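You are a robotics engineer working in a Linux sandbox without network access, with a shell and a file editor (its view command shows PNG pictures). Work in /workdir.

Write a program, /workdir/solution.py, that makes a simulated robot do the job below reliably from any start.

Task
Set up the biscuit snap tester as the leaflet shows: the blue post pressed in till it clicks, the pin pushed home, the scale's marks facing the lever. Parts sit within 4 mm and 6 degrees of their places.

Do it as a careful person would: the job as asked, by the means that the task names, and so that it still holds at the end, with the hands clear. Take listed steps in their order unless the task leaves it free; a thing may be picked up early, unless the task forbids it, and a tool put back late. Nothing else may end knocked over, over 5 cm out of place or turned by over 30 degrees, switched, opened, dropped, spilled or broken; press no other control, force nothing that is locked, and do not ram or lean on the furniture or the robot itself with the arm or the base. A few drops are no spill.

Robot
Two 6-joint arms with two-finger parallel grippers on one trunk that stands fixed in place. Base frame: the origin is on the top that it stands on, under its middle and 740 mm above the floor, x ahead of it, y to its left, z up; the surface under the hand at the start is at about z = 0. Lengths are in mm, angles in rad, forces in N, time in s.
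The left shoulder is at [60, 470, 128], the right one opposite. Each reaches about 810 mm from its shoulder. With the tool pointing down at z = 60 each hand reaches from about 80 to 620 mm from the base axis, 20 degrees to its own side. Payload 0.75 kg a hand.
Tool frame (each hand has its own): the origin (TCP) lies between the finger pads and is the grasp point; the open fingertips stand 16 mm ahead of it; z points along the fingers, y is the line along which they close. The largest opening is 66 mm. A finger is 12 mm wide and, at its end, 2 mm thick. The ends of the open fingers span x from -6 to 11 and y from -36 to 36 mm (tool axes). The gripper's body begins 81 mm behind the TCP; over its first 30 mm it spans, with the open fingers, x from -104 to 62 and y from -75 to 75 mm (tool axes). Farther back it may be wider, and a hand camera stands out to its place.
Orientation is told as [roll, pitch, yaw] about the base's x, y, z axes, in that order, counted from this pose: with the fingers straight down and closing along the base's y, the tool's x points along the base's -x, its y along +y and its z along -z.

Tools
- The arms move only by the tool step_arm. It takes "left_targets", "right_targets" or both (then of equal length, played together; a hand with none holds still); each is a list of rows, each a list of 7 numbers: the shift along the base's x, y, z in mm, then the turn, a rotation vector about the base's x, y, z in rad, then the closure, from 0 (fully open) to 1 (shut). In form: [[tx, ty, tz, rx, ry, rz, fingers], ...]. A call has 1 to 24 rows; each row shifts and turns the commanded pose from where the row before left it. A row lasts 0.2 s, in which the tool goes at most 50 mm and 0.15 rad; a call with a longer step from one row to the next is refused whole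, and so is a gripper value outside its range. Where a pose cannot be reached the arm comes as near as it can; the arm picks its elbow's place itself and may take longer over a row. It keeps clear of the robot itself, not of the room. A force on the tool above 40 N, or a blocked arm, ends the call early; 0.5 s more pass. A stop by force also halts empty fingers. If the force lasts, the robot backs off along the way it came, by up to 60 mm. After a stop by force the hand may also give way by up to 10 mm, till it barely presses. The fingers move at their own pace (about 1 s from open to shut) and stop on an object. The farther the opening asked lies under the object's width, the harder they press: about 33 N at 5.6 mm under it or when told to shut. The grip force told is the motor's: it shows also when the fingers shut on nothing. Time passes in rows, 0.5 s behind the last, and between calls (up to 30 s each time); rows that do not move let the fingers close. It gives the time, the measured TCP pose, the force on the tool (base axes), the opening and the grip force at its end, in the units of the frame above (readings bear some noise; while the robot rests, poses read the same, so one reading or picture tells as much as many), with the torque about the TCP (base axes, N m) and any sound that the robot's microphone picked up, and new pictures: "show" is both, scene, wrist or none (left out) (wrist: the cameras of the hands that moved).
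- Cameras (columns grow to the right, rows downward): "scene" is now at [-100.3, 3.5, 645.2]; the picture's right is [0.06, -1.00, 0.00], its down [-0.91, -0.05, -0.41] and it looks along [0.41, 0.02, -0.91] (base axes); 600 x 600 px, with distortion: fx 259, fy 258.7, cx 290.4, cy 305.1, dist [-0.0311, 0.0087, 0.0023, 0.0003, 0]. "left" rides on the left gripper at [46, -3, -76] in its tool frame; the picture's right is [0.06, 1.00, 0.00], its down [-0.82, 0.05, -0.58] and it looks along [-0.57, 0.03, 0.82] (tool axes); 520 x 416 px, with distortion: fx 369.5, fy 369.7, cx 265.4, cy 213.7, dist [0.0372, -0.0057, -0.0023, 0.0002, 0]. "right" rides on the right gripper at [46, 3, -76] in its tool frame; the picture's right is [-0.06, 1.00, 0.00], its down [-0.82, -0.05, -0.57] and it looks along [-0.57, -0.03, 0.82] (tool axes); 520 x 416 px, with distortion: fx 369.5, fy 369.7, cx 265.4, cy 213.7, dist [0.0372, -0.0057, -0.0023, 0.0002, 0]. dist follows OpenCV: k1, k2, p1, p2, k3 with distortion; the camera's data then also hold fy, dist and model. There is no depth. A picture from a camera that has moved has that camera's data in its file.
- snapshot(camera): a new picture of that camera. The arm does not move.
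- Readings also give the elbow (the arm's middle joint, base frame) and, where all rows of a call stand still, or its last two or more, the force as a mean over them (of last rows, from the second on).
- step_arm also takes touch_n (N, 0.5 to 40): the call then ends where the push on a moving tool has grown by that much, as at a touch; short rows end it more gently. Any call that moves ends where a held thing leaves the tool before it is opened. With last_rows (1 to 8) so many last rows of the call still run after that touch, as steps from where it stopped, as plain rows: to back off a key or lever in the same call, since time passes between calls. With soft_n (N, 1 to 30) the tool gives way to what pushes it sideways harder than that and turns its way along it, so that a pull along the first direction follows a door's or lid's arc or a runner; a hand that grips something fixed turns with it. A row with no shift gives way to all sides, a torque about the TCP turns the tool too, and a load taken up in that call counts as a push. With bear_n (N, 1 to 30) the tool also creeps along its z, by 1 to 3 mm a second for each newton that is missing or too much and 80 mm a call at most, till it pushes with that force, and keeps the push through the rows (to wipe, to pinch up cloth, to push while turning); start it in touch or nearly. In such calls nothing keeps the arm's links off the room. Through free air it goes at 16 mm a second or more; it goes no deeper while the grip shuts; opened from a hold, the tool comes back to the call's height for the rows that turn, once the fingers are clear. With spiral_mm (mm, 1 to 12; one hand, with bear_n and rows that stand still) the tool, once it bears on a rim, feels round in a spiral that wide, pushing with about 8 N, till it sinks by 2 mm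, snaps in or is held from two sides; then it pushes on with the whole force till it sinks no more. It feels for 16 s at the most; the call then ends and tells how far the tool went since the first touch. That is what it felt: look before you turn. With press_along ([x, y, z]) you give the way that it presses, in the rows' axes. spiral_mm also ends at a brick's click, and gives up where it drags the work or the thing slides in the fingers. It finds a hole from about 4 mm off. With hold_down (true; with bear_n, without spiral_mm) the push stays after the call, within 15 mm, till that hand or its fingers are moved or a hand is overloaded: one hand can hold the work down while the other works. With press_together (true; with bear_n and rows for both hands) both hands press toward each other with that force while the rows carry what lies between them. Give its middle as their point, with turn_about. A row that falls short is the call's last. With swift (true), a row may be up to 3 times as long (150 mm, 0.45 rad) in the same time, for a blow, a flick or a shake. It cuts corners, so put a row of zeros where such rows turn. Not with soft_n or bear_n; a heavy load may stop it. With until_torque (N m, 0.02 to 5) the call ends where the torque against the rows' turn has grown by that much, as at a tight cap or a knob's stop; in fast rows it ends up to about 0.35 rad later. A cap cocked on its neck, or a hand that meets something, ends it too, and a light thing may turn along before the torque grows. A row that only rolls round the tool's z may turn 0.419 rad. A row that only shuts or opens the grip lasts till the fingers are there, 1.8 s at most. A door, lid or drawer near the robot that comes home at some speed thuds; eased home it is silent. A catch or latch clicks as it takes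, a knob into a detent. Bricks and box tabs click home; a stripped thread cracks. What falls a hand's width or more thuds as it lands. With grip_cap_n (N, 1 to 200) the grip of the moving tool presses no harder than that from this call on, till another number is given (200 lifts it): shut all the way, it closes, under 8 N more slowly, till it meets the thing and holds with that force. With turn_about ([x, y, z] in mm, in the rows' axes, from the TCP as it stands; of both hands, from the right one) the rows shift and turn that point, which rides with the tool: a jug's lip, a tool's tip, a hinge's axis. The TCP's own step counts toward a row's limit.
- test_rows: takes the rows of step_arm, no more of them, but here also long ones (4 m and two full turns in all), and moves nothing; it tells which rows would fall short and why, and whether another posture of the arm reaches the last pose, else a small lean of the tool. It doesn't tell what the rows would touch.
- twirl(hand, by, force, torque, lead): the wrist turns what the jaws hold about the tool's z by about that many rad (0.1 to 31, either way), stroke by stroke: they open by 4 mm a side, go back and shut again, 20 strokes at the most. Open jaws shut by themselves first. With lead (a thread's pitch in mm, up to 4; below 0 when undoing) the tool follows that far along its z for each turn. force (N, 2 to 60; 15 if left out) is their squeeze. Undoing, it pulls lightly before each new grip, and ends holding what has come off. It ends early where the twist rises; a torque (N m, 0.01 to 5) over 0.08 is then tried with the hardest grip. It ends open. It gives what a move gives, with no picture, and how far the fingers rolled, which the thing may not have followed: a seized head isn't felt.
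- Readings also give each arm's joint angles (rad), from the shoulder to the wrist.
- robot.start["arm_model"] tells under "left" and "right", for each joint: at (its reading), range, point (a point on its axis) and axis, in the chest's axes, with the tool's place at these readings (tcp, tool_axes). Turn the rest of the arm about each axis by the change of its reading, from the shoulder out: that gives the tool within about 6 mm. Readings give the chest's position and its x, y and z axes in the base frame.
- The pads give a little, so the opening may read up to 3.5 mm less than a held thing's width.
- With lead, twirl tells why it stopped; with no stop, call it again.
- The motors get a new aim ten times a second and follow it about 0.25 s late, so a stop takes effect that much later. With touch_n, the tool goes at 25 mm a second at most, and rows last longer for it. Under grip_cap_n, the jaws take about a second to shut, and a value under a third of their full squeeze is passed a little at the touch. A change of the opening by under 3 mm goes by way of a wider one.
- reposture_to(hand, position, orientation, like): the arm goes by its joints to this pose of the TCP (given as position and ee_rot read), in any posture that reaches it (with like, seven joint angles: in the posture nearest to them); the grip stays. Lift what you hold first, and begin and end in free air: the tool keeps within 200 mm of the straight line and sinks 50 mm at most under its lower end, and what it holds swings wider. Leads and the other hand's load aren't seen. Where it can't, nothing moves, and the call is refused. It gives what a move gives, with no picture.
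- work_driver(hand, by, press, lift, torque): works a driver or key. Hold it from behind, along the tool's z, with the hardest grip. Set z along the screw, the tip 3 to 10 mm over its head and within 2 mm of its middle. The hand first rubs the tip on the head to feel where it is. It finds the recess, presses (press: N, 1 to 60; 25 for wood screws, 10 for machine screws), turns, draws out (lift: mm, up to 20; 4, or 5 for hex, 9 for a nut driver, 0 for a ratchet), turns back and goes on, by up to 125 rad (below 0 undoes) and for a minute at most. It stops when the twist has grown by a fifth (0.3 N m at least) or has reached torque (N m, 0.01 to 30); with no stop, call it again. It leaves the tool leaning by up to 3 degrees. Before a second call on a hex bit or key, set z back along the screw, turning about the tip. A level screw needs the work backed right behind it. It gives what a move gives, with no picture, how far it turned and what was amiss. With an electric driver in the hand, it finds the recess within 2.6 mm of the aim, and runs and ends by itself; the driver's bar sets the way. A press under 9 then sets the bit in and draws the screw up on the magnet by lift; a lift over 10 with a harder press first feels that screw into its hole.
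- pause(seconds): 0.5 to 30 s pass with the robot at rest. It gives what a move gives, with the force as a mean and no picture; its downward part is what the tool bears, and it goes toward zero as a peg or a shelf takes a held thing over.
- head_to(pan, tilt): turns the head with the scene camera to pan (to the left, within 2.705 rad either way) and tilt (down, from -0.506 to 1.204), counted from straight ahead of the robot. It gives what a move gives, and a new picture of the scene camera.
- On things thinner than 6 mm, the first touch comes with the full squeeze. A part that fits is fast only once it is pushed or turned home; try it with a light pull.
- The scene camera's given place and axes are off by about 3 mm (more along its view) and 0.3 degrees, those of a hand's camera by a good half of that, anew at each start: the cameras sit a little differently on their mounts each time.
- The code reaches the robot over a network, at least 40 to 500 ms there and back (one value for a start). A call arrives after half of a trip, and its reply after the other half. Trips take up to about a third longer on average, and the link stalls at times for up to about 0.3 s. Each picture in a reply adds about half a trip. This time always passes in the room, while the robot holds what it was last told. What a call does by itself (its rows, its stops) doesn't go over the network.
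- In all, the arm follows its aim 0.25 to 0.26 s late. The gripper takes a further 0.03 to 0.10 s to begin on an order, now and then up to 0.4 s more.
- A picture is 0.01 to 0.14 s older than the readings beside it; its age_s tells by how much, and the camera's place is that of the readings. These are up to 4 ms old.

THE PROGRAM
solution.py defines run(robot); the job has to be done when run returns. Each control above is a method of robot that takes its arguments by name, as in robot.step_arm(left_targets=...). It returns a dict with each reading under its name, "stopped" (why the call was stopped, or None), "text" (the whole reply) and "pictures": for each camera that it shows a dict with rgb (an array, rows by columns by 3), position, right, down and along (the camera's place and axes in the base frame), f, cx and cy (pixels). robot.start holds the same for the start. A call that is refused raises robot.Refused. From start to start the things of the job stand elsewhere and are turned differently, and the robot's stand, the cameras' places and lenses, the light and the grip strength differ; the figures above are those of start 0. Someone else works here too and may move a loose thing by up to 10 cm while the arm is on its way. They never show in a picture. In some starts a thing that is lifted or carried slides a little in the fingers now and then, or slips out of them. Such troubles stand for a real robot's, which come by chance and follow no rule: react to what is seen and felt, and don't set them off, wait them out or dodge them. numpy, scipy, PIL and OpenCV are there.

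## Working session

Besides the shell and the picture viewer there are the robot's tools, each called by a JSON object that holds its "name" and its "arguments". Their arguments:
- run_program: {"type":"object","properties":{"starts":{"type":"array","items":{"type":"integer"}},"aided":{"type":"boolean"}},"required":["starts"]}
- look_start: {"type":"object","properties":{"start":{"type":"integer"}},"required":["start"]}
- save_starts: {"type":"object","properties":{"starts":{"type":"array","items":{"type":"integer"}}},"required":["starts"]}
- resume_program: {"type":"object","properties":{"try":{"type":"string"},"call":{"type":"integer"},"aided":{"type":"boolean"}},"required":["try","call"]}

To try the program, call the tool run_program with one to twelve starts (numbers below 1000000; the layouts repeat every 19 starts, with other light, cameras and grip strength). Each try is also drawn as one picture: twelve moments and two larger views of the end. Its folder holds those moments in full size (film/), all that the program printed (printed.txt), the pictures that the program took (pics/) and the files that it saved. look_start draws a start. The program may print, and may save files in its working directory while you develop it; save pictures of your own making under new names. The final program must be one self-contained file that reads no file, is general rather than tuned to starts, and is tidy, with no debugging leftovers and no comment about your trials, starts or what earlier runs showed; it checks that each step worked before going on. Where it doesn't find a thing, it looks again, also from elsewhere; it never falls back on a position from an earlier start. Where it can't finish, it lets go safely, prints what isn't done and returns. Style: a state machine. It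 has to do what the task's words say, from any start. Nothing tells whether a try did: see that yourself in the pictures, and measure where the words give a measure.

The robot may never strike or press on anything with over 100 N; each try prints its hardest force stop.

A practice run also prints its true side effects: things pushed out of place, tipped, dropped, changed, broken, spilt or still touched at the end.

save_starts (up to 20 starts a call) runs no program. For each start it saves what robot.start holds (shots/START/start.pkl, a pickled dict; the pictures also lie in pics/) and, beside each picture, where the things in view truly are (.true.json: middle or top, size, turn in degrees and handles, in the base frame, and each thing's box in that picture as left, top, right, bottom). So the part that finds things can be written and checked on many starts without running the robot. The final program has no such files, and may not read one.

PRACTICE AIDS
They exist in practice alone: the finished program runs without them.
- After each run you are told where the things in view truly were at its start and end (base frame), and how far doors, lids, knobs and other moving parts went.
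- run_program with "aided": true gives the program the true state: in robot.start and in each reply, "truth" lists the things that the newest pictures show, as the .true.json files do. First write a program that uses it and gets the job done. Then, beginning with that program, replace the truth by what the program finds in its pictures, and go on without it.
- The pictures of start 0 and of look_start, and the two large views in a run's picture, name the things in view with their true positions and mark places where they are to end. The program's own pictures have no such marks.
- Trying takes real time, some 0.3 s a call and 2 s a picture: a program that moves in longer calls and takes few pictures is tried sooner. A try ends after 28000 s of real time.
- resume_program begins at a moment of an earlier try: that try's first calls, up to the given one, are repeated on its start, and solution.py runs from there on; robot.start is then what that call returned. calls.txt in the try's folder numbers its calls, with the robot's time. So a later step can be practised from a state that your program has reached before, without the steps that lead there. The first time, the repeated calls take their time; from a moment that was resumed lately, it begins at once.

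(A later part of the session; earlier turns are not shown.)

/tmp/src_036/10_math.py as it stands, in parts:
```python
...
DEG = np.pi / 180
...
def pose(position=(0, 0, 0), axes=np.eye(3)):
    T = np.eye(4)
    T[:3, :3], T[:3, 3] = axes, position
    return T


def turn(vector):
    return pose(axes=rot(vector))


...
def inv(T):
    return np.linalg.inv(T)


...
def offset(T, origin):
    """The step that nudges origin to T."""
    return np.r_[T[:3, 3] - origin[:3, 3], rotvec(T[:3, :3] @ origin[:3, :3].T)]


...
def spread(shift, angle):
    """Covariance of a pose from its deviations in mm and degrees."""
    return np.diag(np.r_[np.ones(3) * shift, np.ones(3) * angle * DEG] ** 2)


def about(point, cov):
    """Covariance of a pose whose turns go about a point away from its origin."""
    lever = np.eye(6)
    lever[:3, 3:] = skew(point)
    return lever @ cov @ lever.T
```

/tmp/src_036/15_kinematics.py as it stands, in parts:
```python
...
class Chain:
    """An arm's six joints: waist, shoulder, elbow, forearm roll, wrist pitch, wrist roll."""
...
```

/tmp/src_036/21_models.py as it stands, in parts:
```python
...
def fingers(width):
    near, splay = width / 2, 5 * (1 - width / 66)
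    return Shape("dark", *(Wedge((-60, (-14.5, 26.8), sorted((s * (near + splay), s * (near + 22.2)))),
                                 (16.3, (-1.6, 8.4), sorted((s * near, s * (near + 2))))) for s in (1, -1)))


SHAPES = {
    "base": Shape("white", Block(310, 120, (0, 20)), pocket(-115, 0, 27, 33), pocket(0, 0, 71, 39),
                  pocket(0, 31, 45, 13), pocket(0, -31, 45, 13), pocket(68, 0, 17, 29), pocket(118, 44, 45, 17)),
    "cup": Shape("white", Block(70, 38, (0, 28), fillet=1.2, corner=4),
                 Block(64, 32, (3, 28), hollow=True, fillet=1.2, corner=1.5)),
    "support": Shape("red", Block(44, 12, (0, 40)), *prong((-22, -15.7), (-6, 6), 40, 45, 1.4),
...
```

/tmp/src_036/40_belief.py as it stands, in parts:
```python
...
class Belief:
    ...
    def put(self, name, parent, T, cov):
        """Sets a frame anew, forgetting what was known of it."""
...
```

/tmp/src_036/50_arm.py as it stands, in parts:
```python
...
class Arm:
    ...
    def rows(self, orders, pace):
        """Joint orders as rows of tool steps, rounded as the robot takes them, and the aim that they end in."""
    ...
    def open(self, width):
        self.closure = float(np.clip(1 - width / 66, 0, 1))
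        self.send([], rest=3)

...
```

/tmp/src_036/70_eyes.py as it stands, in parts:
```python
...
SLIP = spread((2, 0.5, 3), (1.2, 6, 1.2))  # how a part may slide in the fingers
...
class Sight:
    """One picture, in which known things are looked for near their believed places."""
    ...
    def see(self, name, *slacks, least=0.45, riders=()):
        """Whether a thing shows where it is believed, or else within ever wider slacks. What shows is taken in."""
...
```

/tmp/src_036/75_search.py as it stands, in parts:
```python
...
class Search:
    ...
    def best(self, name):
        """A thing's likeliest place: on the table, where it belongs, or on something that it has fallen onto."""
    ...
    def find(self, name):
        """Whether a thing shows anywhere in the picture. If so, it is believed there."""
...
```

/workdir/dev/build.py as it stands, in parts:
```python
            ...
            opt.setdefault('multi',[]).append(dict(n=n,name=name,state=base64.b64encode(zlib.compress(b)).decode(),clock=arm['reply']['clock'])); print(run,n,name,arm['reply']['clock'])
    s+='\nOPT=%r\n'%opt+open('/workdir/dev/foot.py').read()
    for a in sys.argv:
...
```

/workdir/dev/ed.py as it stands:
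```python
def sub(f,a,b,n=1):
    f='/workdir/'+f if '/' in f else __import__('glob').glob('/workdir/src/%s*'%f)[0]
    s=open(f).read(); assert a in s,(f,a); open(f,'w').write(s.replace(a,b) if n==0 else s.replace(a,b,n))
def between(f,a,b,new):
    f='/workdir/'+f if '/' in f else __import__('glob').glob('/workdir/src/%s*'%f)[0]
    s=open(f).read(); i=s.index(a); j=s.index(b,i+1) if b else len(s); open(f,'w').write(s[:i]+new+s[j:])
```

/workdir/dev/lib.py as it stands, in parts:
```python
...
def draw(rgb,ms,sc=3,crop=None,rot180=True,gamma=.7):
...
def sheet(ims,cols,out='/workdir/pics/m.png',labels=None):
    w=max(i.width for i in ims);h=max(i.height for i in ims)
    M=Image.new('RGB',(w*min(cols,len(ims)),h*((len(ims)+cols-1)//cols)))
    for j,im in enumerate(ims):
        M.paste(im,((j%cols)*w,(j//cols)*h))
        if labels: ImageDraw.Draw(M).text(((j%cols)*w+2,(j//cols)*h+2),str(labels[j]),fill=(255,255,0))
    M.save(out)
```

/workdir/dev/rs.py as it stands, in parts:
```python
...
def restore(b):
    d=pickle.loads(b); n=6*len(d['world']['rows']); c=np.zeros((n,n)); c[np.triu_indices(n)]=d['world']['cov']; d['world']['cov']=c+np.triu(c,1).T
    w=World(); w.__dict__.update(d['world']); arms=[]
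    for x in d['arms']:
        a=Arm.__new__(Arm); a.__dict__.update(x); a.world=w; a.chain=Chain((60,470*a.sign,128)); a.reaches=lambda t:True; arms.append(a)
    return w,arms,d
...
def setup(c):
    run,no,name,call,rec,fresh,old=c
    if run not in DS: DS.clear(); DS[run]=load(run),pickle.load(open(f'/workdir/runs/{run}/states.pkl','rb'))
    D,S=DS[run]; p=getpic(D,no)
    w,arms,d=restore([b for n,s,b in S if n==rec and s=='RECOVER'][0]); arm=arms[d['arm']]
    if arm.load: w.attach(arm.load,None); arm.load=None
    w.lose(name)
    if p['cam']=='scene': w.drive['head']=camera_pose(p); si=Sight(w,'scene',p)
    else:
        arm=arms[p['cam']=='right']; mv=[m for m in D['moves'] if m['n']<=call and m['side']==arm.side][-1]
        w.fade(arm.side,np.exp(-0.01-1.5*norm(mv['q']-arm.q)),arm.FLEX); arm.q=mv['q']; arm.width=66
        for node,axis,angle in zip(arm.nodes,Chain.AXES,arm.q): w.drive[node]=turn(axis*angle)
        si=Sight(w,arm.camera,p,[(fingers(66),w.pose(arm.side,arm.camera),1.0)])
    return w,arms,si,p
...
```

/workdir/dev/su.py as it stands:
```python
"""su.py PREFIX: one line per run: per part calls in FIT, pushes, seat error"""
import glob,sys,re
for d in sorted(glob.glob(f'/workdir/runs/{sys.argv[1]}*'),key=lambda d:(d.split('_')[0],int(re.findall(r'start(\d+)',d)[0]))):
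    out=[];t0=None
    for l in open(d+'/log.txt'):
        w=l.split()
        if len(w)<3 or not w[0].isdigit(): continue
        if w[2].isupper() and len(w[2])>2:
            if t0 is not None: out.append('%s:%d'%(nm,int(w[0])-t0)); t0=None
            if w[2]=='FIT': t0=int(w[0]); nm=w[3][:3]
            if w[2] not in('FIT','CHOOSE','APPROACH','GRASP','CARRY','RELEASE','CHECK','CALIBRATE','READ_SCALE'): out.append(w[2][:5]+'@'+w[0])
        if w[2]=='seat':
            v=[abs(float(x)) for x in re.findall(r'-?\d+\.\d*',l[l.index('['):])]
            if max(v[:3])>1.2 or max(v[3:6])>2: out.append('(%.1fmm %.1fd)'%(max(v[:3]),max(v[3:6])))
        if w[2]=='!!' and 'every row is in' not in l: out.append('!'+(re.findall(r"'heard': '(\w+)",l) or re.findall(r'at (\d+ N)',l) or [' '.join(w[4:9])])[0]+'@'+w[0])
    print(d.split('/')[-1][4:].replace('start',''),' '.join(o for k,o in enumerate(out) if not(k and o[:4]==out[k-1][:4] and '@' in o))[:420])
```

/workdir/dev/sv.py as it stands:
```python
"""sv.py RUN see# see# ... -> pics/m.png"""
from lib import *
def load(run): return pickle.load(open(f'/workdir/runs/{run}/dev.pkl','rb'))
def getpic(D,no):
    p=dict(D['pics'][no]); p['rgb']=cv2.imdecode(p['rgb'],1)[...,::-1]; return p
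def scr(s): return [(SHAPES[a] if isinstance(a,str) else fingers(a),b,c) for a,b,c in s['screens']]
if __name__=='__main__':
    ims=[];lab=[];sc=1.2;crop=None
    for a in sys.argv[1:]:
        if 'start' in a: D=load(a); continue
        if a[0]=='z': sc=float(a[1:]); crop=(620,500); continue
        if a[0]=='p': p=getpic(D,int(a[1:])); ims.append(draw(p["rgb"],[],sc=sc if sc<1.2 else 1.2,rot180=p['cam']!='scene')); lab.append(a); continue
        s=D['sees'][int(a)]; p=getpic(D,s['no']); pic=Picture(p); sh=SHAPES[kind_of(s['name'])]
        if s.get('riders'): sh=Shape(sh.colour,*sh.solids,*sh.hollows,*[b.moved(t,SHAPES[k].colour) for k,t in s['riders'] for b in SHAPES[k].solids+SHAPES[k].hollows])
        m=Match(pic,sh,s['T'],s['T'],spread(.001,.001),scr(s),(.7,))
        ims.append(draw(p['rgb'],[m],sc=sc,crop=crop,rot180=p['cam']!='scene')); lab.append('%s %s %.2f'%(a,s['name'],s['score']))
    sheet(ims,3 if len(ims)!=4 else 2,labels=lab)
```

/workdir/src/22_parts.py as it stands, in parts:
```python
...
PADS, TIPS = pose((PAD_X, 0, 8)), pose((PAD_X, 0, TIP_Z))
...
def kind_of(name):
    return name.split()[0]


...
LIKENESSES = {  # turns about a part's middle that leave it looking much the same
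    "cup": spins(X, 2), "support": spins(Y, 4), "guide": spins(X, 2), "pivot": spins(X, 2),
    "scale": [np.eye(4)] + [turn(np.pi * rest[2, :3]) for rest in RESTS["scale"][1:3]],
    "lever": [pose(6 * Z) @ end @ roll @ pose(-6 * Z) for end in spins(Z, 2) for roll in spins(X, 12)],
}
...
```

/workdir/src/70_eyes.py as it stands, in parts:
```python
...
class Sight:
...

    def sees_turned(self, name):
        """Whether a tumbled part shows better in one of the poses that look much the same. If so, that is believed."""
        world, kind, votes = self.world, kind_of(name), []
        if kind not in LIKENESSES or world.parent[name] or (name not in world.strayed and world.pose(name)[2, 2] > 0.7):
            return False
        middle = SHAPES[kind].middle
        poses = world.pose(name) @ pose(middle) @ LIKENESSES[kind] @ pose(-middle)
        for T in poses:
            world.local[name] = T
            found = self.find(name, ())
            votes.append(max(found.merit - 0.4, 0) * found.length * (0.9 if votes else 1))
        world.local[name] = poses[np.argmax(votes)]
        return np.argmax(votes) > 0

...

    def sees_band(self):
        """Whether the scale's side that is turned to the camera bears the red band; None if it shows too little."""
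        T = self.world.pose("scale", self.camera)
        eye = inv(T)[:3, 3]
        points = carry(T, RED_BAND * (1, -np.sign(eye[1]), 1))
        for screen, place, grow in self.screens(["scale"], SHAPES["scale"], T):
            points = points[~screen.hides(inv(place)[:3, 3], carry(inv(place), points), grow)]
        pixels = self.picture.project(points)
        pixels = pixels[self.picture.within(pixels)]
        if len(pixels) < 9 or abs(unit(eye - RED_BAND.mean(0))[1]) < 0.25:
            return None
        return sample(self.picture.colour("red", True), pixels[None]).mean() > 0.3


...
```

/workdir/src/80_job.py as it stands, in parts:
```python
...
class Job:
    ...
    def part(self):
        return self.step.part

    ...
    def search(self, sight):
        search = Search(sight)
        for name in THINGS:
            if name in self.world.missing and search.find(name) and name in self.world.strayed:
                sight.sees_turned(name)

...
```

```bash
cd /workdir; dev/lp 036_start120 495 570 | cut -c1-150 | grep -v "guide\|scale \|base" | head -90
```

```text
495 push [-.1 -.2 1 .7 .9 1.5]
495 RELEASE medium right
497 open 44.5 44.0
499 CHECK medium right
500 #423 p92 large .97 s1 l317 [.6 -.1 -.3 -.1 .1 0]
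500 #425 p92 medium .74 s1 l383 [.4 -.6 -.1 .3 .2 -.1]
500 seat [.3 -.4 -.1 .2 .1 0]
500 CHOOSE medium right
501 !! test_rows None {'right hand would fall short': "row 9 (row 9: the arm would meet the robot's body; short by 32.0 mm and .0 rad; no clear postur
502 !! test_rows None {'right hand would fall short': "row 7, 8 (row 7: the arm would meet the robot's body; short by 33.0 mm and .0 rad; no clear pos
503 !! test_rows None {'right hand would fall short': "row 7, 8 (row 7: the arm would meet the robot's body; short by 14.0 mm and .0 rad; no clear pos
504 !! test_rows None {'right hand would fall short': "row 7, 8 (row 7: the arm would meet the robot's body; short by 11.0 mm and .0 rad; no clear pos
505 !! test_rows None {'every row is in reach': ''} []
505 plan small right w 28 lean -5 cost 5.3 [152.2 -352.6 20.4] spot None
505 APPROACH small right
507 #428 p93 small .86 s0 l503 [.6 -.2 -.3 .3 0 -4.2]
508 !! test_rows None {'every row is in reach': ''} []
508 plan small right w 28 lean -5 cost 5.3 [152 -352.4 20.4] spot None
508 GRASP small right
510 trim 1 c 1.0 [1.3 .2 -5.3 -.1 .3 -.2] -> [-.2 0 -.2 0 .2 .1]
512 #430 p94 small .83 s1 l580 [.3 .6 -.5 .3 -.1 1.2]
514 trim 2 c 1.0 [2.1 .3 -5.2 -.1 .5 1.3] -> [-.7 -.4 -.8 -.2 .4 -.1]
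515 shut 26.6 33.1
516 CARRY small right
517 !! step_arm stopped in row 11 (right hand): the held thing left the tool; the commanded pose is now the measured one {'stopped in row 11 (right ha
517 RECOVER small right
519 open 10.0 9.9
520 SEEK small right
523 search p95 small True .69 [188.2 -311.1 14] up -.00
523 CHOOSE small right
523 plan small right w 28 lean -45 cost 6.4 [183.1 -304.6 22] spot None
523 APPROACH small right
525 #432 p96 small .81 s1 l331 [.5 -.7 .3 .3 .2 0]
525 #434 p96 holder .97 s1 l127 [-.2 .9 .9 .3 0 .1]
525 plan small right w 28 lean -45 cost 6.4 [183.1 -304.7 22] spot None
525 GRASP small right
527 trim 1 c 1.0 [4.6 .9 -3.7 -.1 .4 .3] -> [.6 .6 .1 -.3 .7 .1]
529 #435 p97 small .80 s1 l461 [.1 .1 .2 -.5 0 0]
530 trim 1 c 1.0 [4.4 .4 -3.1 .1 0 .1] -> [.1 .4 .2 0 -.2 0]
531 shut 26.4 33.4
532 CARRY small right
535 #437 p98 small .87 s0 l399 [-.3 .1 0 0 .1 0]
535 #442 p98 large .00 s0 l0 [0 0 0 0 0 0]
535 #443 p98 medium .97 s1 l101 [.5 .1 -.1 .2 -.4 0]
535 FIT small right
536 trim 1 c 1.0 [-1 -1.1 15.6 .2 .3 -.1] -> [-.4 -.4 1.9 .1 .1 -1.9]
537 #445 p99 small .87 s0 l397 [0 0 0 0 0 0]
537 #450 p99 large .00 s0 l0 [0 0 0 0 0 0]
537 #451 p99 medium .81 s1 l249 [.4 .4 -.2 .2 -.1 .1]
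538 trim 1 c 1.0 [-.3 -.7 6.2 .2 -.1 -2] -> [-.2 .6 .3 .2 .1 -2.7]
539 push [-.6 -.3 21.6 -.3 .2 -2.4]
540 push [-.6 -.2 21.6 -.3 .2 -2.5]
541 push [-.9 -.4 21.1 -.3 .3 -2.6]
542 push [-.8 -.5 20.9 -.3 .3 -2.6]
544 push [-.3 -1.1 25.4 -.4 .2 -2.6]
544 trim 0 c 1.0 [-.3 -1.1 -1.8 -.4 .2 -2.6] -> [-.3 -1.1 -1.8 -.4 .2 -2.6]
545 #453 p100 small .86 s0 l399 [0 0 0 0 0 0]
545 #458 p100 large .95 s1 l74 [.4 .6 -.2 .1 -.1 0]
545 #459 p100 medium .80 s0 l304 [.1 0 -.1 .1 0 0]
548 trim 3 c 1.0 [-.4 -.9 3.3 -.4 .3 -2.6] -> [.3 -.2 -.9 -.1 0 -2]
549 push [-.8 -.1 20.7 -.1 .2 -1.8]
550 push [-1 .1 20.2 0 .2 -1.7]
551 push [-.4 .1 19.8 -.3 .3 -1.7]
552 push [-.6 .3 19.4 -.2 .4 -1.8]
553 push [-.5 .5 18.9 -.1 .3 -1.6]
555 push [-.4 .5 25.9 0 .2 -1.5]
555 trim 0 c 1.0 [-.4 .5 -1.3 0 .2 -1.5] -> [-.4 .5 -1.3 0 .2 -1.5]
556 #461 p101 small .86 s0 l397 [0 0 0 0 0 0]
556 #466 p101 large .97 s0 l63 [.1 .4 -.1 .1 0 0]
556 #467 p101 medium .81 s0 l283 [.1 .2 -.1 .1 0 0]
557 trim 1 c 1.0 [-.4 .4 3.9 0 .3 -1.6] -> [-.2 .2 -1.2 0 .3 -1.3]
558 push [.6 -.1 20.4 0 .1 -1.2]
559 push [.3 0 20.2 0 .1 -1.1]
560 push [.3 -.2 20 0 .1 -1.1]
561 push [.3 -.1 20 0 0 -1.1]
563 push [.1 -.4 25.2 0 .1 -1]
564 #469 p102 small .86 s0 l397 [0 0 0 0 0 0]
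564 #474 p102 large .96 s1 l70 [.3 .4 -.2 0 -.1 0]
564 #475 p102 medium .81 s0 l310 [.1 .1 -.1 .1 -.1 0]
564 FINISH small right
565 open 75.9 65.9
566 !! step_arm stopped in row 6 (right hand): the force on the tool changed by as much as was asked; the commanded pose now lies on the row's line, a
567 open 36.2 36.3
```

```bash
cd /workdir; dev/lp 036_start116 280 342 | cut -c1-170 | head -60
```

```text
282 #277 p59 scale .65 s1 l547 [.4 .6 .1 -.2 0 .1]
282 band True
282 CHOOSE scale left
284 plan scale right w 44 lean 26 cost 2.5 [198.1 163.4 66.8] spot None
284 APPROACH scale right
286 #279 p60 scale .94 s3 l622 [-1.3 -1.5 .3 -.7 -.1 .1]
286 #280 p60 base .00 s0 l0 [0 0 0 0 0 0]
286 plan scale right w 44 lean 26 cost 2.5 [198.2 163.4 66.8] spot None
286 GRASP scale right
287 trim 0 c 1.0 [-2.2 -.8 -4.7 .2 -.1 0] -> [-2.2 -.8 -4.7 .2 -.1 0]
289 #281 p61 scale .89 s1 l1002 [-.2 -.5 .5 .1 0 .1]
291 trim 2 c 1.0 [-1 1.5 -4.4 0 -.2 .2] -> [-.2 -.1 .1 .5 -.7 0]
292 shut 42.7 33.3
293 CARRY scale right
295 #283 p62 scale .41 s5 l761 [.2 0 -1.4 -.2 .6 -2.2]
295 #286 p62 base+ .94 s1 l413 [0 -.2 .2 .2 0 -.1]
295 #287 p62 guide .94 s1 l238 [-.2 -.5 .2 .1 .1 0]
295 CARRY scale right
297 #289 p63 scale .46 s4 l746 [.8 .2 -1.4 .3 0 -1.5]
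297 SET_DOWN scale right
301 trim 4 c .0 [-.2 .3 21.7 .6 .5 -6.2] -> [-3.6 4.2 21.3 2.1 1.6 .1]
302 !! step_arm stopped in row 11 (right hand): the force on the tool passed its limit at 41 N (the readings are from after the stop); the commanded pose is now the measu
302 RECOVER scale right
304 CARRY scale right
308 #292 p64 scale .32 s9 l766 [.1 -1.6 .5 -.8 -.3 1.1]
308 SET_DOWN scale right
309 !! step_arm stopped in row 8 (right hand): the force on the tool passed its limit at 42 N (the readings are from after the stop); the commanded pose is now the measur
309 RECOVER scale right
311 CARRY scale right
314 #295 p65 scale .51 s42 l674 [-1.9 -.4 .3 -.4 1.8 -1]
314 SET_DOWN scale right
315 !! step_arm stopped in row 8 (right hand): the force on the tool passed its limit at 43 N (the readings are from after the stop); the commanded pose is now the measur
315 RECOVER scale right
317 CARRY scale right
320 #298 p66 scale .42 s35 l666 [-1.9 .1 .2 0 1.6 -.1]
320 SET_DOWN scale right
321 !! step_arm stopped in row 8 (right hand): the force on the tool passed its limit at 41 N (the readings are from after the stop); the commanded pose is now the measur
321 RECOVER scale right
323 CARRY scale right
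326 #301 p67 scale .40 s27 l641 [-1 .3 -1.8 -.6 .5 -.2]
326 SET_DOWN scale right
330 trim 4 c .0 [2 1.7 22 3.1 2.1 -9.1] -> [7.8 -8.4 20.4 -2.7 -1.8 .9]
331 push [361.1 -166.9 97.2]
332 push [360.3 -167.5 96.9]
333 push [359.7 -167.8 96.8]
334 push [359 -168.2 96.4]
335 push [359.4 -168.5 96.5]
335 RELEASE scale right
337 open 58.0 58.1
339 CHECK scale right
340 #304 p68 scale .93 s12 l573 [-2.1 -.6 -.2 -.4 -.1 18.5]
340 CHOOSE scale right
340 SEEK scale right
342 search p69 base True .79 [230.2 -60.4 0] up 1.00
342 CHOOSE scale right
342 plan scale right w 6 lean 5 cost .1 [359.3 -171.2 68.6] spot None
342 APPROACH scale right
```

```bash
cd /workdir; awk '$1>=536 && $1<=563 && /push/' runs/036_start120/log.txt | sed -E 's/  */ /g' | cut -c1-170;  dev/lp 036_start120 320 446 | grep "push\|trim\|FIT\|carrier" | cut -c1-60 | awk '/push/{printf "%s %s %s; ",$3,$4,$5; next} /trim/{printf "|T%s ",$3; next} {print}'; cd dev; python3 sv.py z0.9 036_start116 281 283 289 304
```

```text
 539 1227 push [-2.7 0. 0. 11.2 -1.4 -5.9] miss [ 1.7 -0.2 0.3 -2.2 -0.7 -1.6] F [-0.96, -1.22, -1.14] at [-0.6 -0.3 21.6 -0.3 0.2 -2.4]
 540 1229 push [ 0. 0. 7.5 -4.2 -5. 6.3] miss [-0.1 -0.2 -7.2 4.2 4.8 -4.2] F [2.42, 6.71, 1.68] at [-0.6 -0.2 21.6 -0.3 0.2 -2.5]
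 541 1230 push [ 0. 0. 8.4 -4.1 -6.1 4.4] miss [ 0.4 0.2 -7.1 4.1 4.4 -1. ] F [2.35, 7.48, 1.85] at [-0.9 -0.4 21.1 -0.3 0.3 -2.6]
 542 1232 push [ 0. 0. 8.2 -5.6 -5. 2.4] miss [ 0.1 0.1 -7.8 5.6 5.3 -2.7] F [2.21, 5.8, 0.77] at [-0.8 -0.5 20.9 -0.3 0.3 -2.6]
 544 1235 push [ 0. -4.3 -13.6 1.6 12.7 -12.8] miss [ 0.3 0.5 4.8 0.5 -2.8 4.2] F [-0.09, -0.21, -6.29] at [-0.3 -1.1 25.4 -0.4 0.2 -2.6]
 549 1243 push [ 0. 0. 5.8 -1.1 -7.1 2.9] miss [ 0.6 -0.4 -1.7 1. -1.1 -0.6] F [2.51, 6.75, 1.17] at [-0.8 -0.1 20.7 -0.1 0.2 -1.8]
 550 1244 push [ 0. 0. 6.5 -3.5 -3. 2.7] miss [ 0.3 0. -4.4 2.2 0.3 -1. ] F [2.6, 7.65, 2.01] at [-1. 0.1 20.2 -0. 0.2 -1.7]
 551 1246 push [-3.5 0. 0. 8.2 0. -7.1] miss [ 1.3 -1. 0.6 -3.7 -0.7 3.1] F [0.4, 2.15, -0.8] at [-0.4 0.1 19.8 -0.3 0.3 -1.7]
 552 1247 push [ 0. 0. 7.1 -1.4 -5.2 2.7] miss [-0.2 0.3 -6.5 1.4 3.1 1.3] F [2.86, 7.85, 1.98] at [-0.6 0.3 19.4 -0.2 0.4 -1.8]
 553 1249 push [ 0. 0. 8. -1.2 -4.8 0. ] miss [ 0.5 -0.2 -4.4 -2. 1.8 0.2] F [3.03, 7.61, 1.86] at [-0.5 0.5 18.9 -0.1 0.3 -1.6]
 555 1252 push [ 0. -6.1 -17.9 2.5 16.9 -17.2] miss [ 0.5 0.5 4.4 -2.3 -3.1 3.2] F [0.07, -0.47, -6.02] at [-0.4 0.5 25.9 -0. 0.2 -1.5]
 558 1258 push [ 0. 0. 5.4 0. -4.4 -3.9] miss [ 0.2 -0.7 0.2 -2.1 2.7 3.8] F [3.22, 8.07, 1.72] at [ 0.6 -0.1 20.4 -0. 0.1 -1.2]
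 559 1259 push [ 0. 0. 5.2 0. -7.9 -2.6] miss [ 0.1 -0.3 -4. -0.2 5.5 2.7] F [1.48, 5.13, 1.33] at [ 0.3 -0. 20.2 -0. 0.1 -1.1]
 560 1260 push [ 0. 0. 6.2 0. -7.6 -1.7] miss [ 0.3 0.1 -5.8 0. 7.6 1.4] F [2.04, 5.44, 0.96] at [ 0.3 -0.2 20. -0. 0.1 -1.1]
 561 1262 push [ 0. 0. 8. -1.7 -9.4 0. ] miss [ 0.2 0.4 -7.9 0.3 9.7 -0.2] F [1.48, 3.76, 0.82] at [ 0.3 -0.1 20. 0. 0. -1.1]
 563 1265 push [ 0. -5.5 -15.8 2.4 14.9 -15.4] miss [ 0.4 0.8 5.6 -1.1 -2.5 5.2] F [0.3, 0.18, -6.1] at [ 0.1 -0.4 25.2 0. 0.1 -1. ]
[1.5 1 8.7; [.1 -.7 8.3; [-.4 -1.4 2.9; [-.3 -1.5 -1.9; 324 #298 p70 carrier .91 s0 l846 [0 -.1 0 -.1 -.1 0]
324 RELEASE carrier right
328 CHECK carrier right
329 #309 p71 carrier .85 s2 l650 [-.8 -.6 -1.4 -.9 .1 -.1]
329 CHOOSE carrier right
|T1 |T2 341 #322 p74 carrier .93 s0 l125 [0 -.1 .2 -.1 .1 0]
341 FIT large right
|T2 344 #329 p75 carrier .97 s0 l128 [-.1 0 -.2 0 .1 0]
|T1 [.3 -.2 46.9; [.4 -.3 46.8; [-.7 0 46.9; [.2 .4 44.3; [0 .3 43.9; [-.1 0 42.8; [-.2 .4 42.2; [-.1 0 42.1; [0 .4 41.5; [-.5 .4 40.3; [-.3 .8 39.6; [.1 .3 36.2; [-.1 .3 33.2; [-.3 .3 32; [.5 0 27.1; [0 .3 24.7; [0 0 21.3; [-.1 .3 20.6; [.4 -.5 18; [.4 -.1 14.6; [.2 -.1 13.3; [.1 -.3 12.1; [1 -.4 22.5; [.6 -.5 32.7; [.7 -.6 42.5; [.6 -.4 49.4; |T0 373 #337 p76 carrier .98 s3 l130 [.9 -.2 -.1 0 .1 .1]
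|T3 [.3 0 43.7; [.1 .3 41.6; [-.1 -.3 41.6; [-.1 -.2 39.5; [-.3 .7 36.6; [.3 .1 32.2; [-.2 .1 30.8; [.4 .2 26.6; [.4 .2 23.3; [-.1 .1 21; [-.1 .2 18; [-.2 -.2 14.3; [.7 .4 11.3; [-.3 -.1 8.5; [.3 .2 5.2; [.1 -.1 2; [.2 .6 1.5; 398 #343 p77 carrier .85 s1 l625 [.4 -.1 -.7 .3 .5 0]
|T1 |T1 409 FIT medium right
|T2 |T1 [.1 .2 33.1; [-.4 -.2 32.9; [-.3 .1 30.4; [-.5 -.2 30.3; [-.4 0 30; [-.4 .1 29.6; [.2 -.8 39.6; |T0 |T1 [.2 -.5 33; [-.3 0 32.4; [.1 -.2 31.8; [-.2 -.4 31.7; [-.3 -.1 31.5; [-.3 -.1 31.2; [-.2 -.6 39.6; |T0 |T3 [.1 .8 33.6; [.2 .5 33.4; [.2 .4 33.3; [.6 .1 31.5; [.4 .2 30.2; [.4 0 30; [.2 -.1 29.8; [-.1 .1 29.8; [.7 -.5 38.7; 
```

View /workdir/pics/m.png

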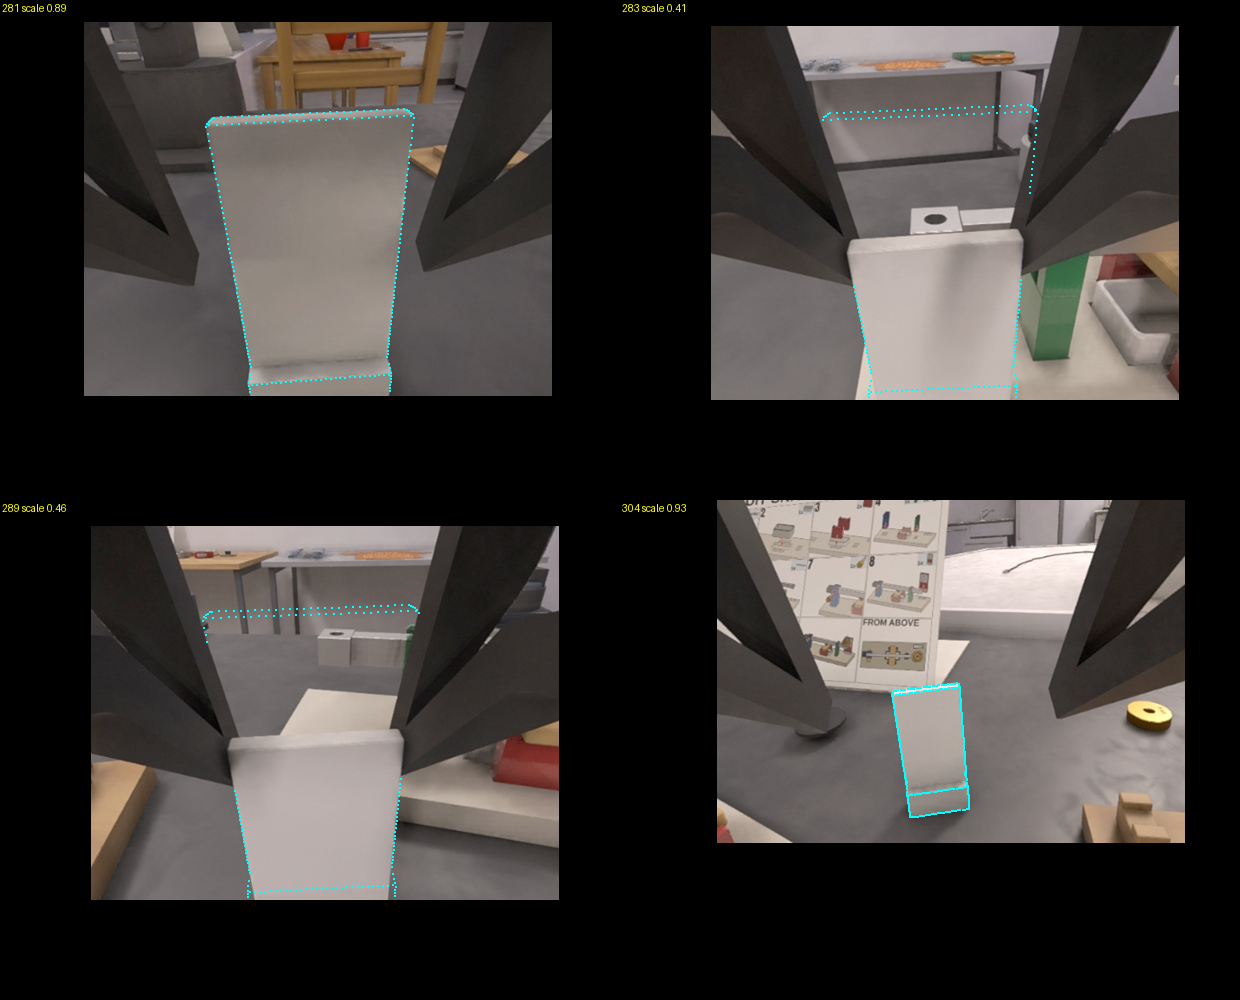

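```bash
cd /workdir; cat > dev/ws.py <<'E'
import glob,re,sys,numpy as np,collections
DEP=dict(large=44,medium=32,small=20.2); rows=[]; att=collections.Counter(); ends=[]; hand=collections.defaultdict(list)
for f in sorted(sum([glob.glob(f'/workdir/runs/{a}*/log.txt') for a in sys.argv[1:]],[])):
    st=part=None; last=None; best={}
    for l in open(f):
        w=l.split()
        if len(w)<3: continue
        if w[2].isupper() and w[2]!='DROP': st,part=w[2],w[3]; last=None
        if w[2].startswith('see#') and st in('CARRY','FIT') and w[4]==part:
            m=re.search(r'sc (\S+) sur (\S+)',l); k=(w[3],part); best[k]=max(best.get(k,0),float(m[1])-.003*float(m[2]))
        if st=='FIT' and part in DEP:
            if w[2]=='trim': last=None
            if w[2]=='push':
                e=np.array(l.split('at [')[1].strip(' ]\n').split(),float); d=e[2]-DEP[part]
                if last is not None:
                    if d>last[0]+2.5:
                        if last[2]: ends.append((round(last[0],1),f.split('start')[1][:-8],part[0]))
                        last=(d,e,False); continue
                    rows.append((last[0],last[0]-d,np.hypot(*last[1][:2]),last[1][2]))
                last=(d,e,last is None or last[2])
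        if w[2]=='FIT' and part in DEP: att[part]+=1
    for (p,k),v in best.items(): hand[k].append((round(v,2),f.split('start')[1][:-8]+p))
r=np.array(rows); r=r[(r[:,2]<.8)&(r[:,3]>4)]
for a,b in zip([3,2,1,0,-1,-2,-3,-4,-8],[2,1,0,-1,-2,-3,-4,-8,-50]):
    s=r[(r[:,0]<=a)&(r[:,0]>b)]; print(a,b,len(s),'mean %.2f  <.5: %.2f  <.15: %.2f'%(s[:,1].mean(),(s[:,1]<.5).mean(),(s[:,1]<.15).mean()))
print(att,len(ends),' '.join('%.1f:%s%s'%e for e in sorted(ends)))
for k,v in hand.items(): print(k,len(v),' '.join('%.2f:%s'%x for x in sorted(v)[:5]))
E
python3 dev/ws.py 020 021 024 025 036; grep -l "'pop\|pop'" runs/0[23]*/log.txt | tr '\n' ' '
```

```text
3 2 31 mean 1.15  <.5: 0.35  <.15: 0.16
2 1 67 mean 1.24  <.5: 0.34  <.15: 0.13
1 0 77 mean 1.35  <.5: 0.25  <.15: 0.09
0 -1 102 mean 1.20  <.5: 0.32  <.15: 0.17
-1 -2 88 mean 1.30  <.5: 0.23  <.15: 0.10
-2 -3 92 mean 1.20  <.5: 0.26  <.15: 0.11
-3 -4 85 mean 1.46  <.5: 0.22  <.15: 0.08
-4 -8 159 mean 3.59  <.5: 0.00  <.15: 0.00
-8 -50 600 mean 3.46  <.5: 0.01  <.15: 0.00
Counter({'large': 45, 'medium': 45, 'small': 42}) 35 -31.9:120l -26.0:47l -3.0:96m -2.8:44l -2.4:120m -2.3:119l -2.2:120m -2.1:117s -1.9:54s -1.8:39l -1.4:96m -1.3:120s -0.9:47l -0.8:120m -0.8:39l -0.5:114s -0.5:123m -0.5:62m -0.5:73l -0.4:123m -0.3:107m -0.3:39l -0.2:120s 0.1:117s 0.3:114m 0.6:49l 0.7:120s 0.9:114m 1.0:55l 1.2:73l 1.3:117s 1.5:38m 1.6:125s 1.7:39l 2.1:125s
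cup 175 0.57:43p9 0.58:99p13 0.59:80p12 0.60:43p10 0.61:118p9
support 403 0.32:69p21 0.57:89p24 0.58:89p21 0.59:89p23 0.60:89p20
guide 204 0.34:81p49 0.36:81p50 0.45:81p53 0.46:81p51 0.48:81p52
pivot 200 0.25:76p67 0.29:86p73 0.33:76p68 0.33:76p70 0.36:76p72
biscuit 101 0.88:62p48 0.89:62p47 0.90:106p75 0.90:106p76 0.90:47p40
lever 154 0.58:76p99 0.73:54p63 0.73:96p85 0.74:56p49 0.74:73p66
pin 167 0.62:114p53 0.62:96p98 0.64:103p122 0.64:41p58 0.70:115p53
scale 163 0.41:116p64 0.49:116p62 0.52:116p65 0.53:99p108 0.54:116p66
carrier 148 0.78:106p119 0.79:73p83 0.80:114p71 0.80:79p105 0.80:96p126
large 112 0.65:116p85 0.72:44p76 0.74:102p186 0.75:102p187 0.75:116p84
medium 115 0.62:47p91 0.64:123p91 0.65:123p90 0.66:102p195 0.66:123p89
small 101 0.52:116p96 0.59:116p95 0.71:117p108 0.71:45p110 0.71:53p98
runs/020_start51/log.txt runs/024_start85/log.txt 
```

```bash
cd /workdir; for r in 020_start51 024_start85; do n=$(grep "'pop\|pop'" runs/$r/log.txt | head -1 | awk '{print $1}'); dev/lp $r $((n-3)) $((n+1)) | cut -c1-110 | grep -v "#"; done; grep "p2[012] support" runs/021_start69/log.txt | sed -E 's/  */ /g' | cut -c1-120; python3 dev/su.py 020_start51 | cut -c100-400; cat dev/ev.py | head -30
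```

```text
250 push [-.6 -10.7 -.7 -.5 5.6 -.1]
251 push [-.7 -10 -.9 -.9 5.9 -.2]
252 push [-.7 -9.6 -1.1 -.8 6 -.1]
253 !! step_arm None {'heard': 'pop'} []
253 push [-1.7 -5.1 -.1 0 6.6 -.4]
254 !! step_arm None {'heard': 'snap'} []
254 RELEASE pin right
396 push [-4.5 -.2 3.5 .2 0 0]
397 push [-2.8 -.3 1.4 .2 0 0]
398 push [-2.8 -.6 1 .2 .2 -.1]
399 !! step_arm None {'heard': 'pop'} []
399 push [-.5 -.7 .9 -.1 -.2 -.1]
399 RELEASE lever right
 81 198 see#46 p20 support 1 sc 0.91 sur 1 len 705 [-0.9 0.2 0.7 -0. 0.1 -0. ] 0.1s
 86 210 see#47 p21 support 1 sc 0.16 sur 1 len 517 [ 0.3 0.2 0.3 -0.1 -0.5 -1.4] 0.2s
 86 210 see#48 p21 support 1 wide sc 0.28 sur 13 len 589 [ 5.9 -1.5 6.5 -1.3 -3.4 0. ] 0.2s
 86 210 see#49 p21 support 1 wide sc 0.34 sur 8 len 729 [9.5 1.3 8.5 2.7 4.7 0.3] 1.2s
 97 229 see#50 p22 support 1 sc 0.54 sur 15 len 570 [15. -0.7 1.6 0.2 -0. 0.5] 0.6s
 97 229 see#51 p22 support 1 wide sc 0.91 sur 14 len 564 [20.2 -0.7 -0.9 0.1 -0.1 0.2] 0.9s
 0.4d) pin:6 sca:8 SET_D@327 car:9 lar:24 med:14 sma:15 FINIS@466
"""ev.py PREFIX [name]: re-run logged matches, print score stats; saves /tmp/ev.pkl"""
from sv import *
from multiprocessing import Pool
def one(run):
    D=load(run); out=[]; no=None
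    for k,s in enumerate(D['sees']):
        if len(sys.argv)>2 and kind_of(s['name']) not in sys.argv[2:] or (len(sys.argv)==2 and s['name']=='base'): continue
        if s['no']!=no: no=s['no']; pic=Picture(getpic(D,no))
        m=match(pic,SHAPES[kind_of(s['name'])],s['prior'],s['cov'],scr(s))
        out.append(dict(run=run,k=k,no=no,name=kind_of(s['name']),par={'left':'held','right':'held',None:'table'}.get(s['parent'],'seated'),old=s['score'],sc=m.score,T=m.T,sur=m.surprise))
    return out
if __name__=='__main__':
    cv2.setNumThreads(1)
    R=sum(Pool(2).map(one,[os.path.basename(d) for d in glob.glob(f'/workdir/runs/{sys.argv[1]}*')]),[]); pickle.dump(R,open('/tmp/ev.pkl','wb'))
    B={}
    for r in R:
        key=r['run'],r['no'],r['name']
        if key not in B or r['sc']>B[key]['sc']: B[key]=r
    for key in sorted({(r['name'],r['par']) for r in R}):
        g=sorted([r for r in B.values() if (r['name'],r['par'])==key],key=lambda r:r['sc'])
        print(*key,len(g),'old',np.percentile([r['old'] for r in g],[0,20,50]),'new',np.percentile([r['sc'] for r in g],[0,20,50]),' '.join('%s:%d'%(r['run'][9:],r['k']) for r in g[:3]))
```

```bash
cd /workdir; cat > /tmp/e14.py <<'E'
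import sys; sys.path.insert(0,'/workdir/dev')
from ed import *
between('70','    def sees_turned','    def sees_band','''    def prefers(self, name, poses, slack=0):
        """Whether a part shows better near another of these poses than near the first. If so, that one is believed."""
        votes = []
        for T in poses:
            self.world.local[name] = T
            found = self.find(name, (), slack)
            votes.append(max(found.merit - 0.4, 0) * found.length * (0.9 if votes else 1))
        self.world.local[name] = poses[np.argmax(votes)]
        return np.argmax(votes) > 0

    def sees_turned(self, name):
        """Whether a tumbled part turns out to lie in another of the poses that look much the same."""
        world, kind = self.world, kind_of(name)
        if kind not in LIKENESSES or world.parent[name] or (name not in world.strayed and world.pose(name)[2, 2] > 0.7):
            return False
        middle = SHAPES[kind].middle
        return self.prefers(name, world.pose(name) @ pose(middle) @ LIKENESSES[kind] @ pose(-middle))

    def sees_load(self, arm):
        """Whether the held part shows well between the fingers, however far it has slid."""
        held, slip = arm.held, about(PADS[:3, 3] - arm.held[:3, 3], SLIP)
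        if self.see(arm.load, slip, 7 * slip, least=0.55):
            return True
        slides = [pose((x, 0, z)) @ held for z, x in product((0, 10, 20, 30), (0, -12, 12))]
        if self.prefers(arm.load, slides, 4 * slip) and self.see(arm.load, 4 * slip, least=0.62):
            return True
        self.world.local[arm.load] = held
        return self.see(arm.load, slip, least=0.48)

''')
sub('78','see_load','sees_load',0); sub('80','see_load','sees_load',0)
E
python3 /tmp/e14.py; cat > dev/sl.py <<'E'
"""sl.py RUN:pNo ...: re-run sees_load"""
from rs import *
ims=[]
for a in sys.argv[1:]:
    run,no=a.split(':'); no=int(no); run=os.path.basename(glob.glob('/workdir/runs/'+run)[0]); D=load(run); S=pickle.load(open(f'/workdir/runs/{run}/states.pkl','rb')); p=getpic(D,no)
    w,arms,d=restore([b for n,s,b in S if n<p['call']][-1]); arm=arms[p['cam']=='right']; s=[s for s in D['sees'] if s['no']==no][0]; name=s['name']
    mv=[m for m in D['moves'] if m['n']<=p['call'] and m['side']==arm.side][-1]; arm.q=mv['q']
    for node,axis,angle in zip(arm.nodes,Chain.AXES,arm.q): w.drive[node]=turn(axis*angle)
    H=w.pose(arm.camera,arm.side)@s['prior']; arm.load=name; w.put(name,arm.side,H,about(PADS[:3,3]-H[:3,3],spread((.6,.7,.5),(1.2,1,1.5))))
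    si=Sight(w,arm.camera,p,[(fingers(s['screens'][0][0]),w.pose(arm.side,arm.camera),1.0)]); t=time.process_time(); ok=si.sees_load(arm); m=si.find(name,())
    print(a,name,ok,'%.2f'%m.score,m.length.round(),np.round(offset(arm.held@inv(H)@PADS,PADS)/(1,1,1,DEG,DEG,DEG),1),'g',(-arm.pose[2,:3]).round(2),'%.0fs'%(time.process_time()-t))
    ims.append(draw(p['rgb'],[m],sc=1,rot180=True).resize((400,320)))
sheet(ims,3)
E
cd dev; export OMP_NUM_THREADS=1 OPENBLAS_NUM_THREADS=1; python3 sl.py '036*116:62' '036*116:63' '021*69:21' '036*116:96' '025*99:108' '024*86:73'
```

```text
036*116:62 scale True 0.85 554.0 [14.9  0.3 29.8  0.8 -0.1 -0.3] g [0.45 0.   0.89] 18s
036*116:63 scale True 0.61 671.0 [ 3.1  0.6  5.7  2.3 -0.1  4.6] g [0.44 0.01 0.9 ] 2s
021*69:21 support 1 True 0.88 472.0 [22.3  0.5  6.2 -0.   5.   0. ] g [-0.71  0.    0.7 ] 12s
036*116:96 small True 0.52 488.0 [ 0.1  0.   0.1 -0.1 -0.7 -0.1] g [ 0.23 -0.06  0.97] 5s
025*99:108 scale True 0.52 585.0 [ 0.2  0.5 -0.1 -0.1  0.1  0. ] g [-0.7  -0.    0.71] 16s
024*86:73 pivot True 0.86 1200.0 [ 0.2  1.4 35.7 -1.1  1.5  0.1] g [ 0.05 -0.06  1.  ] 24s
```

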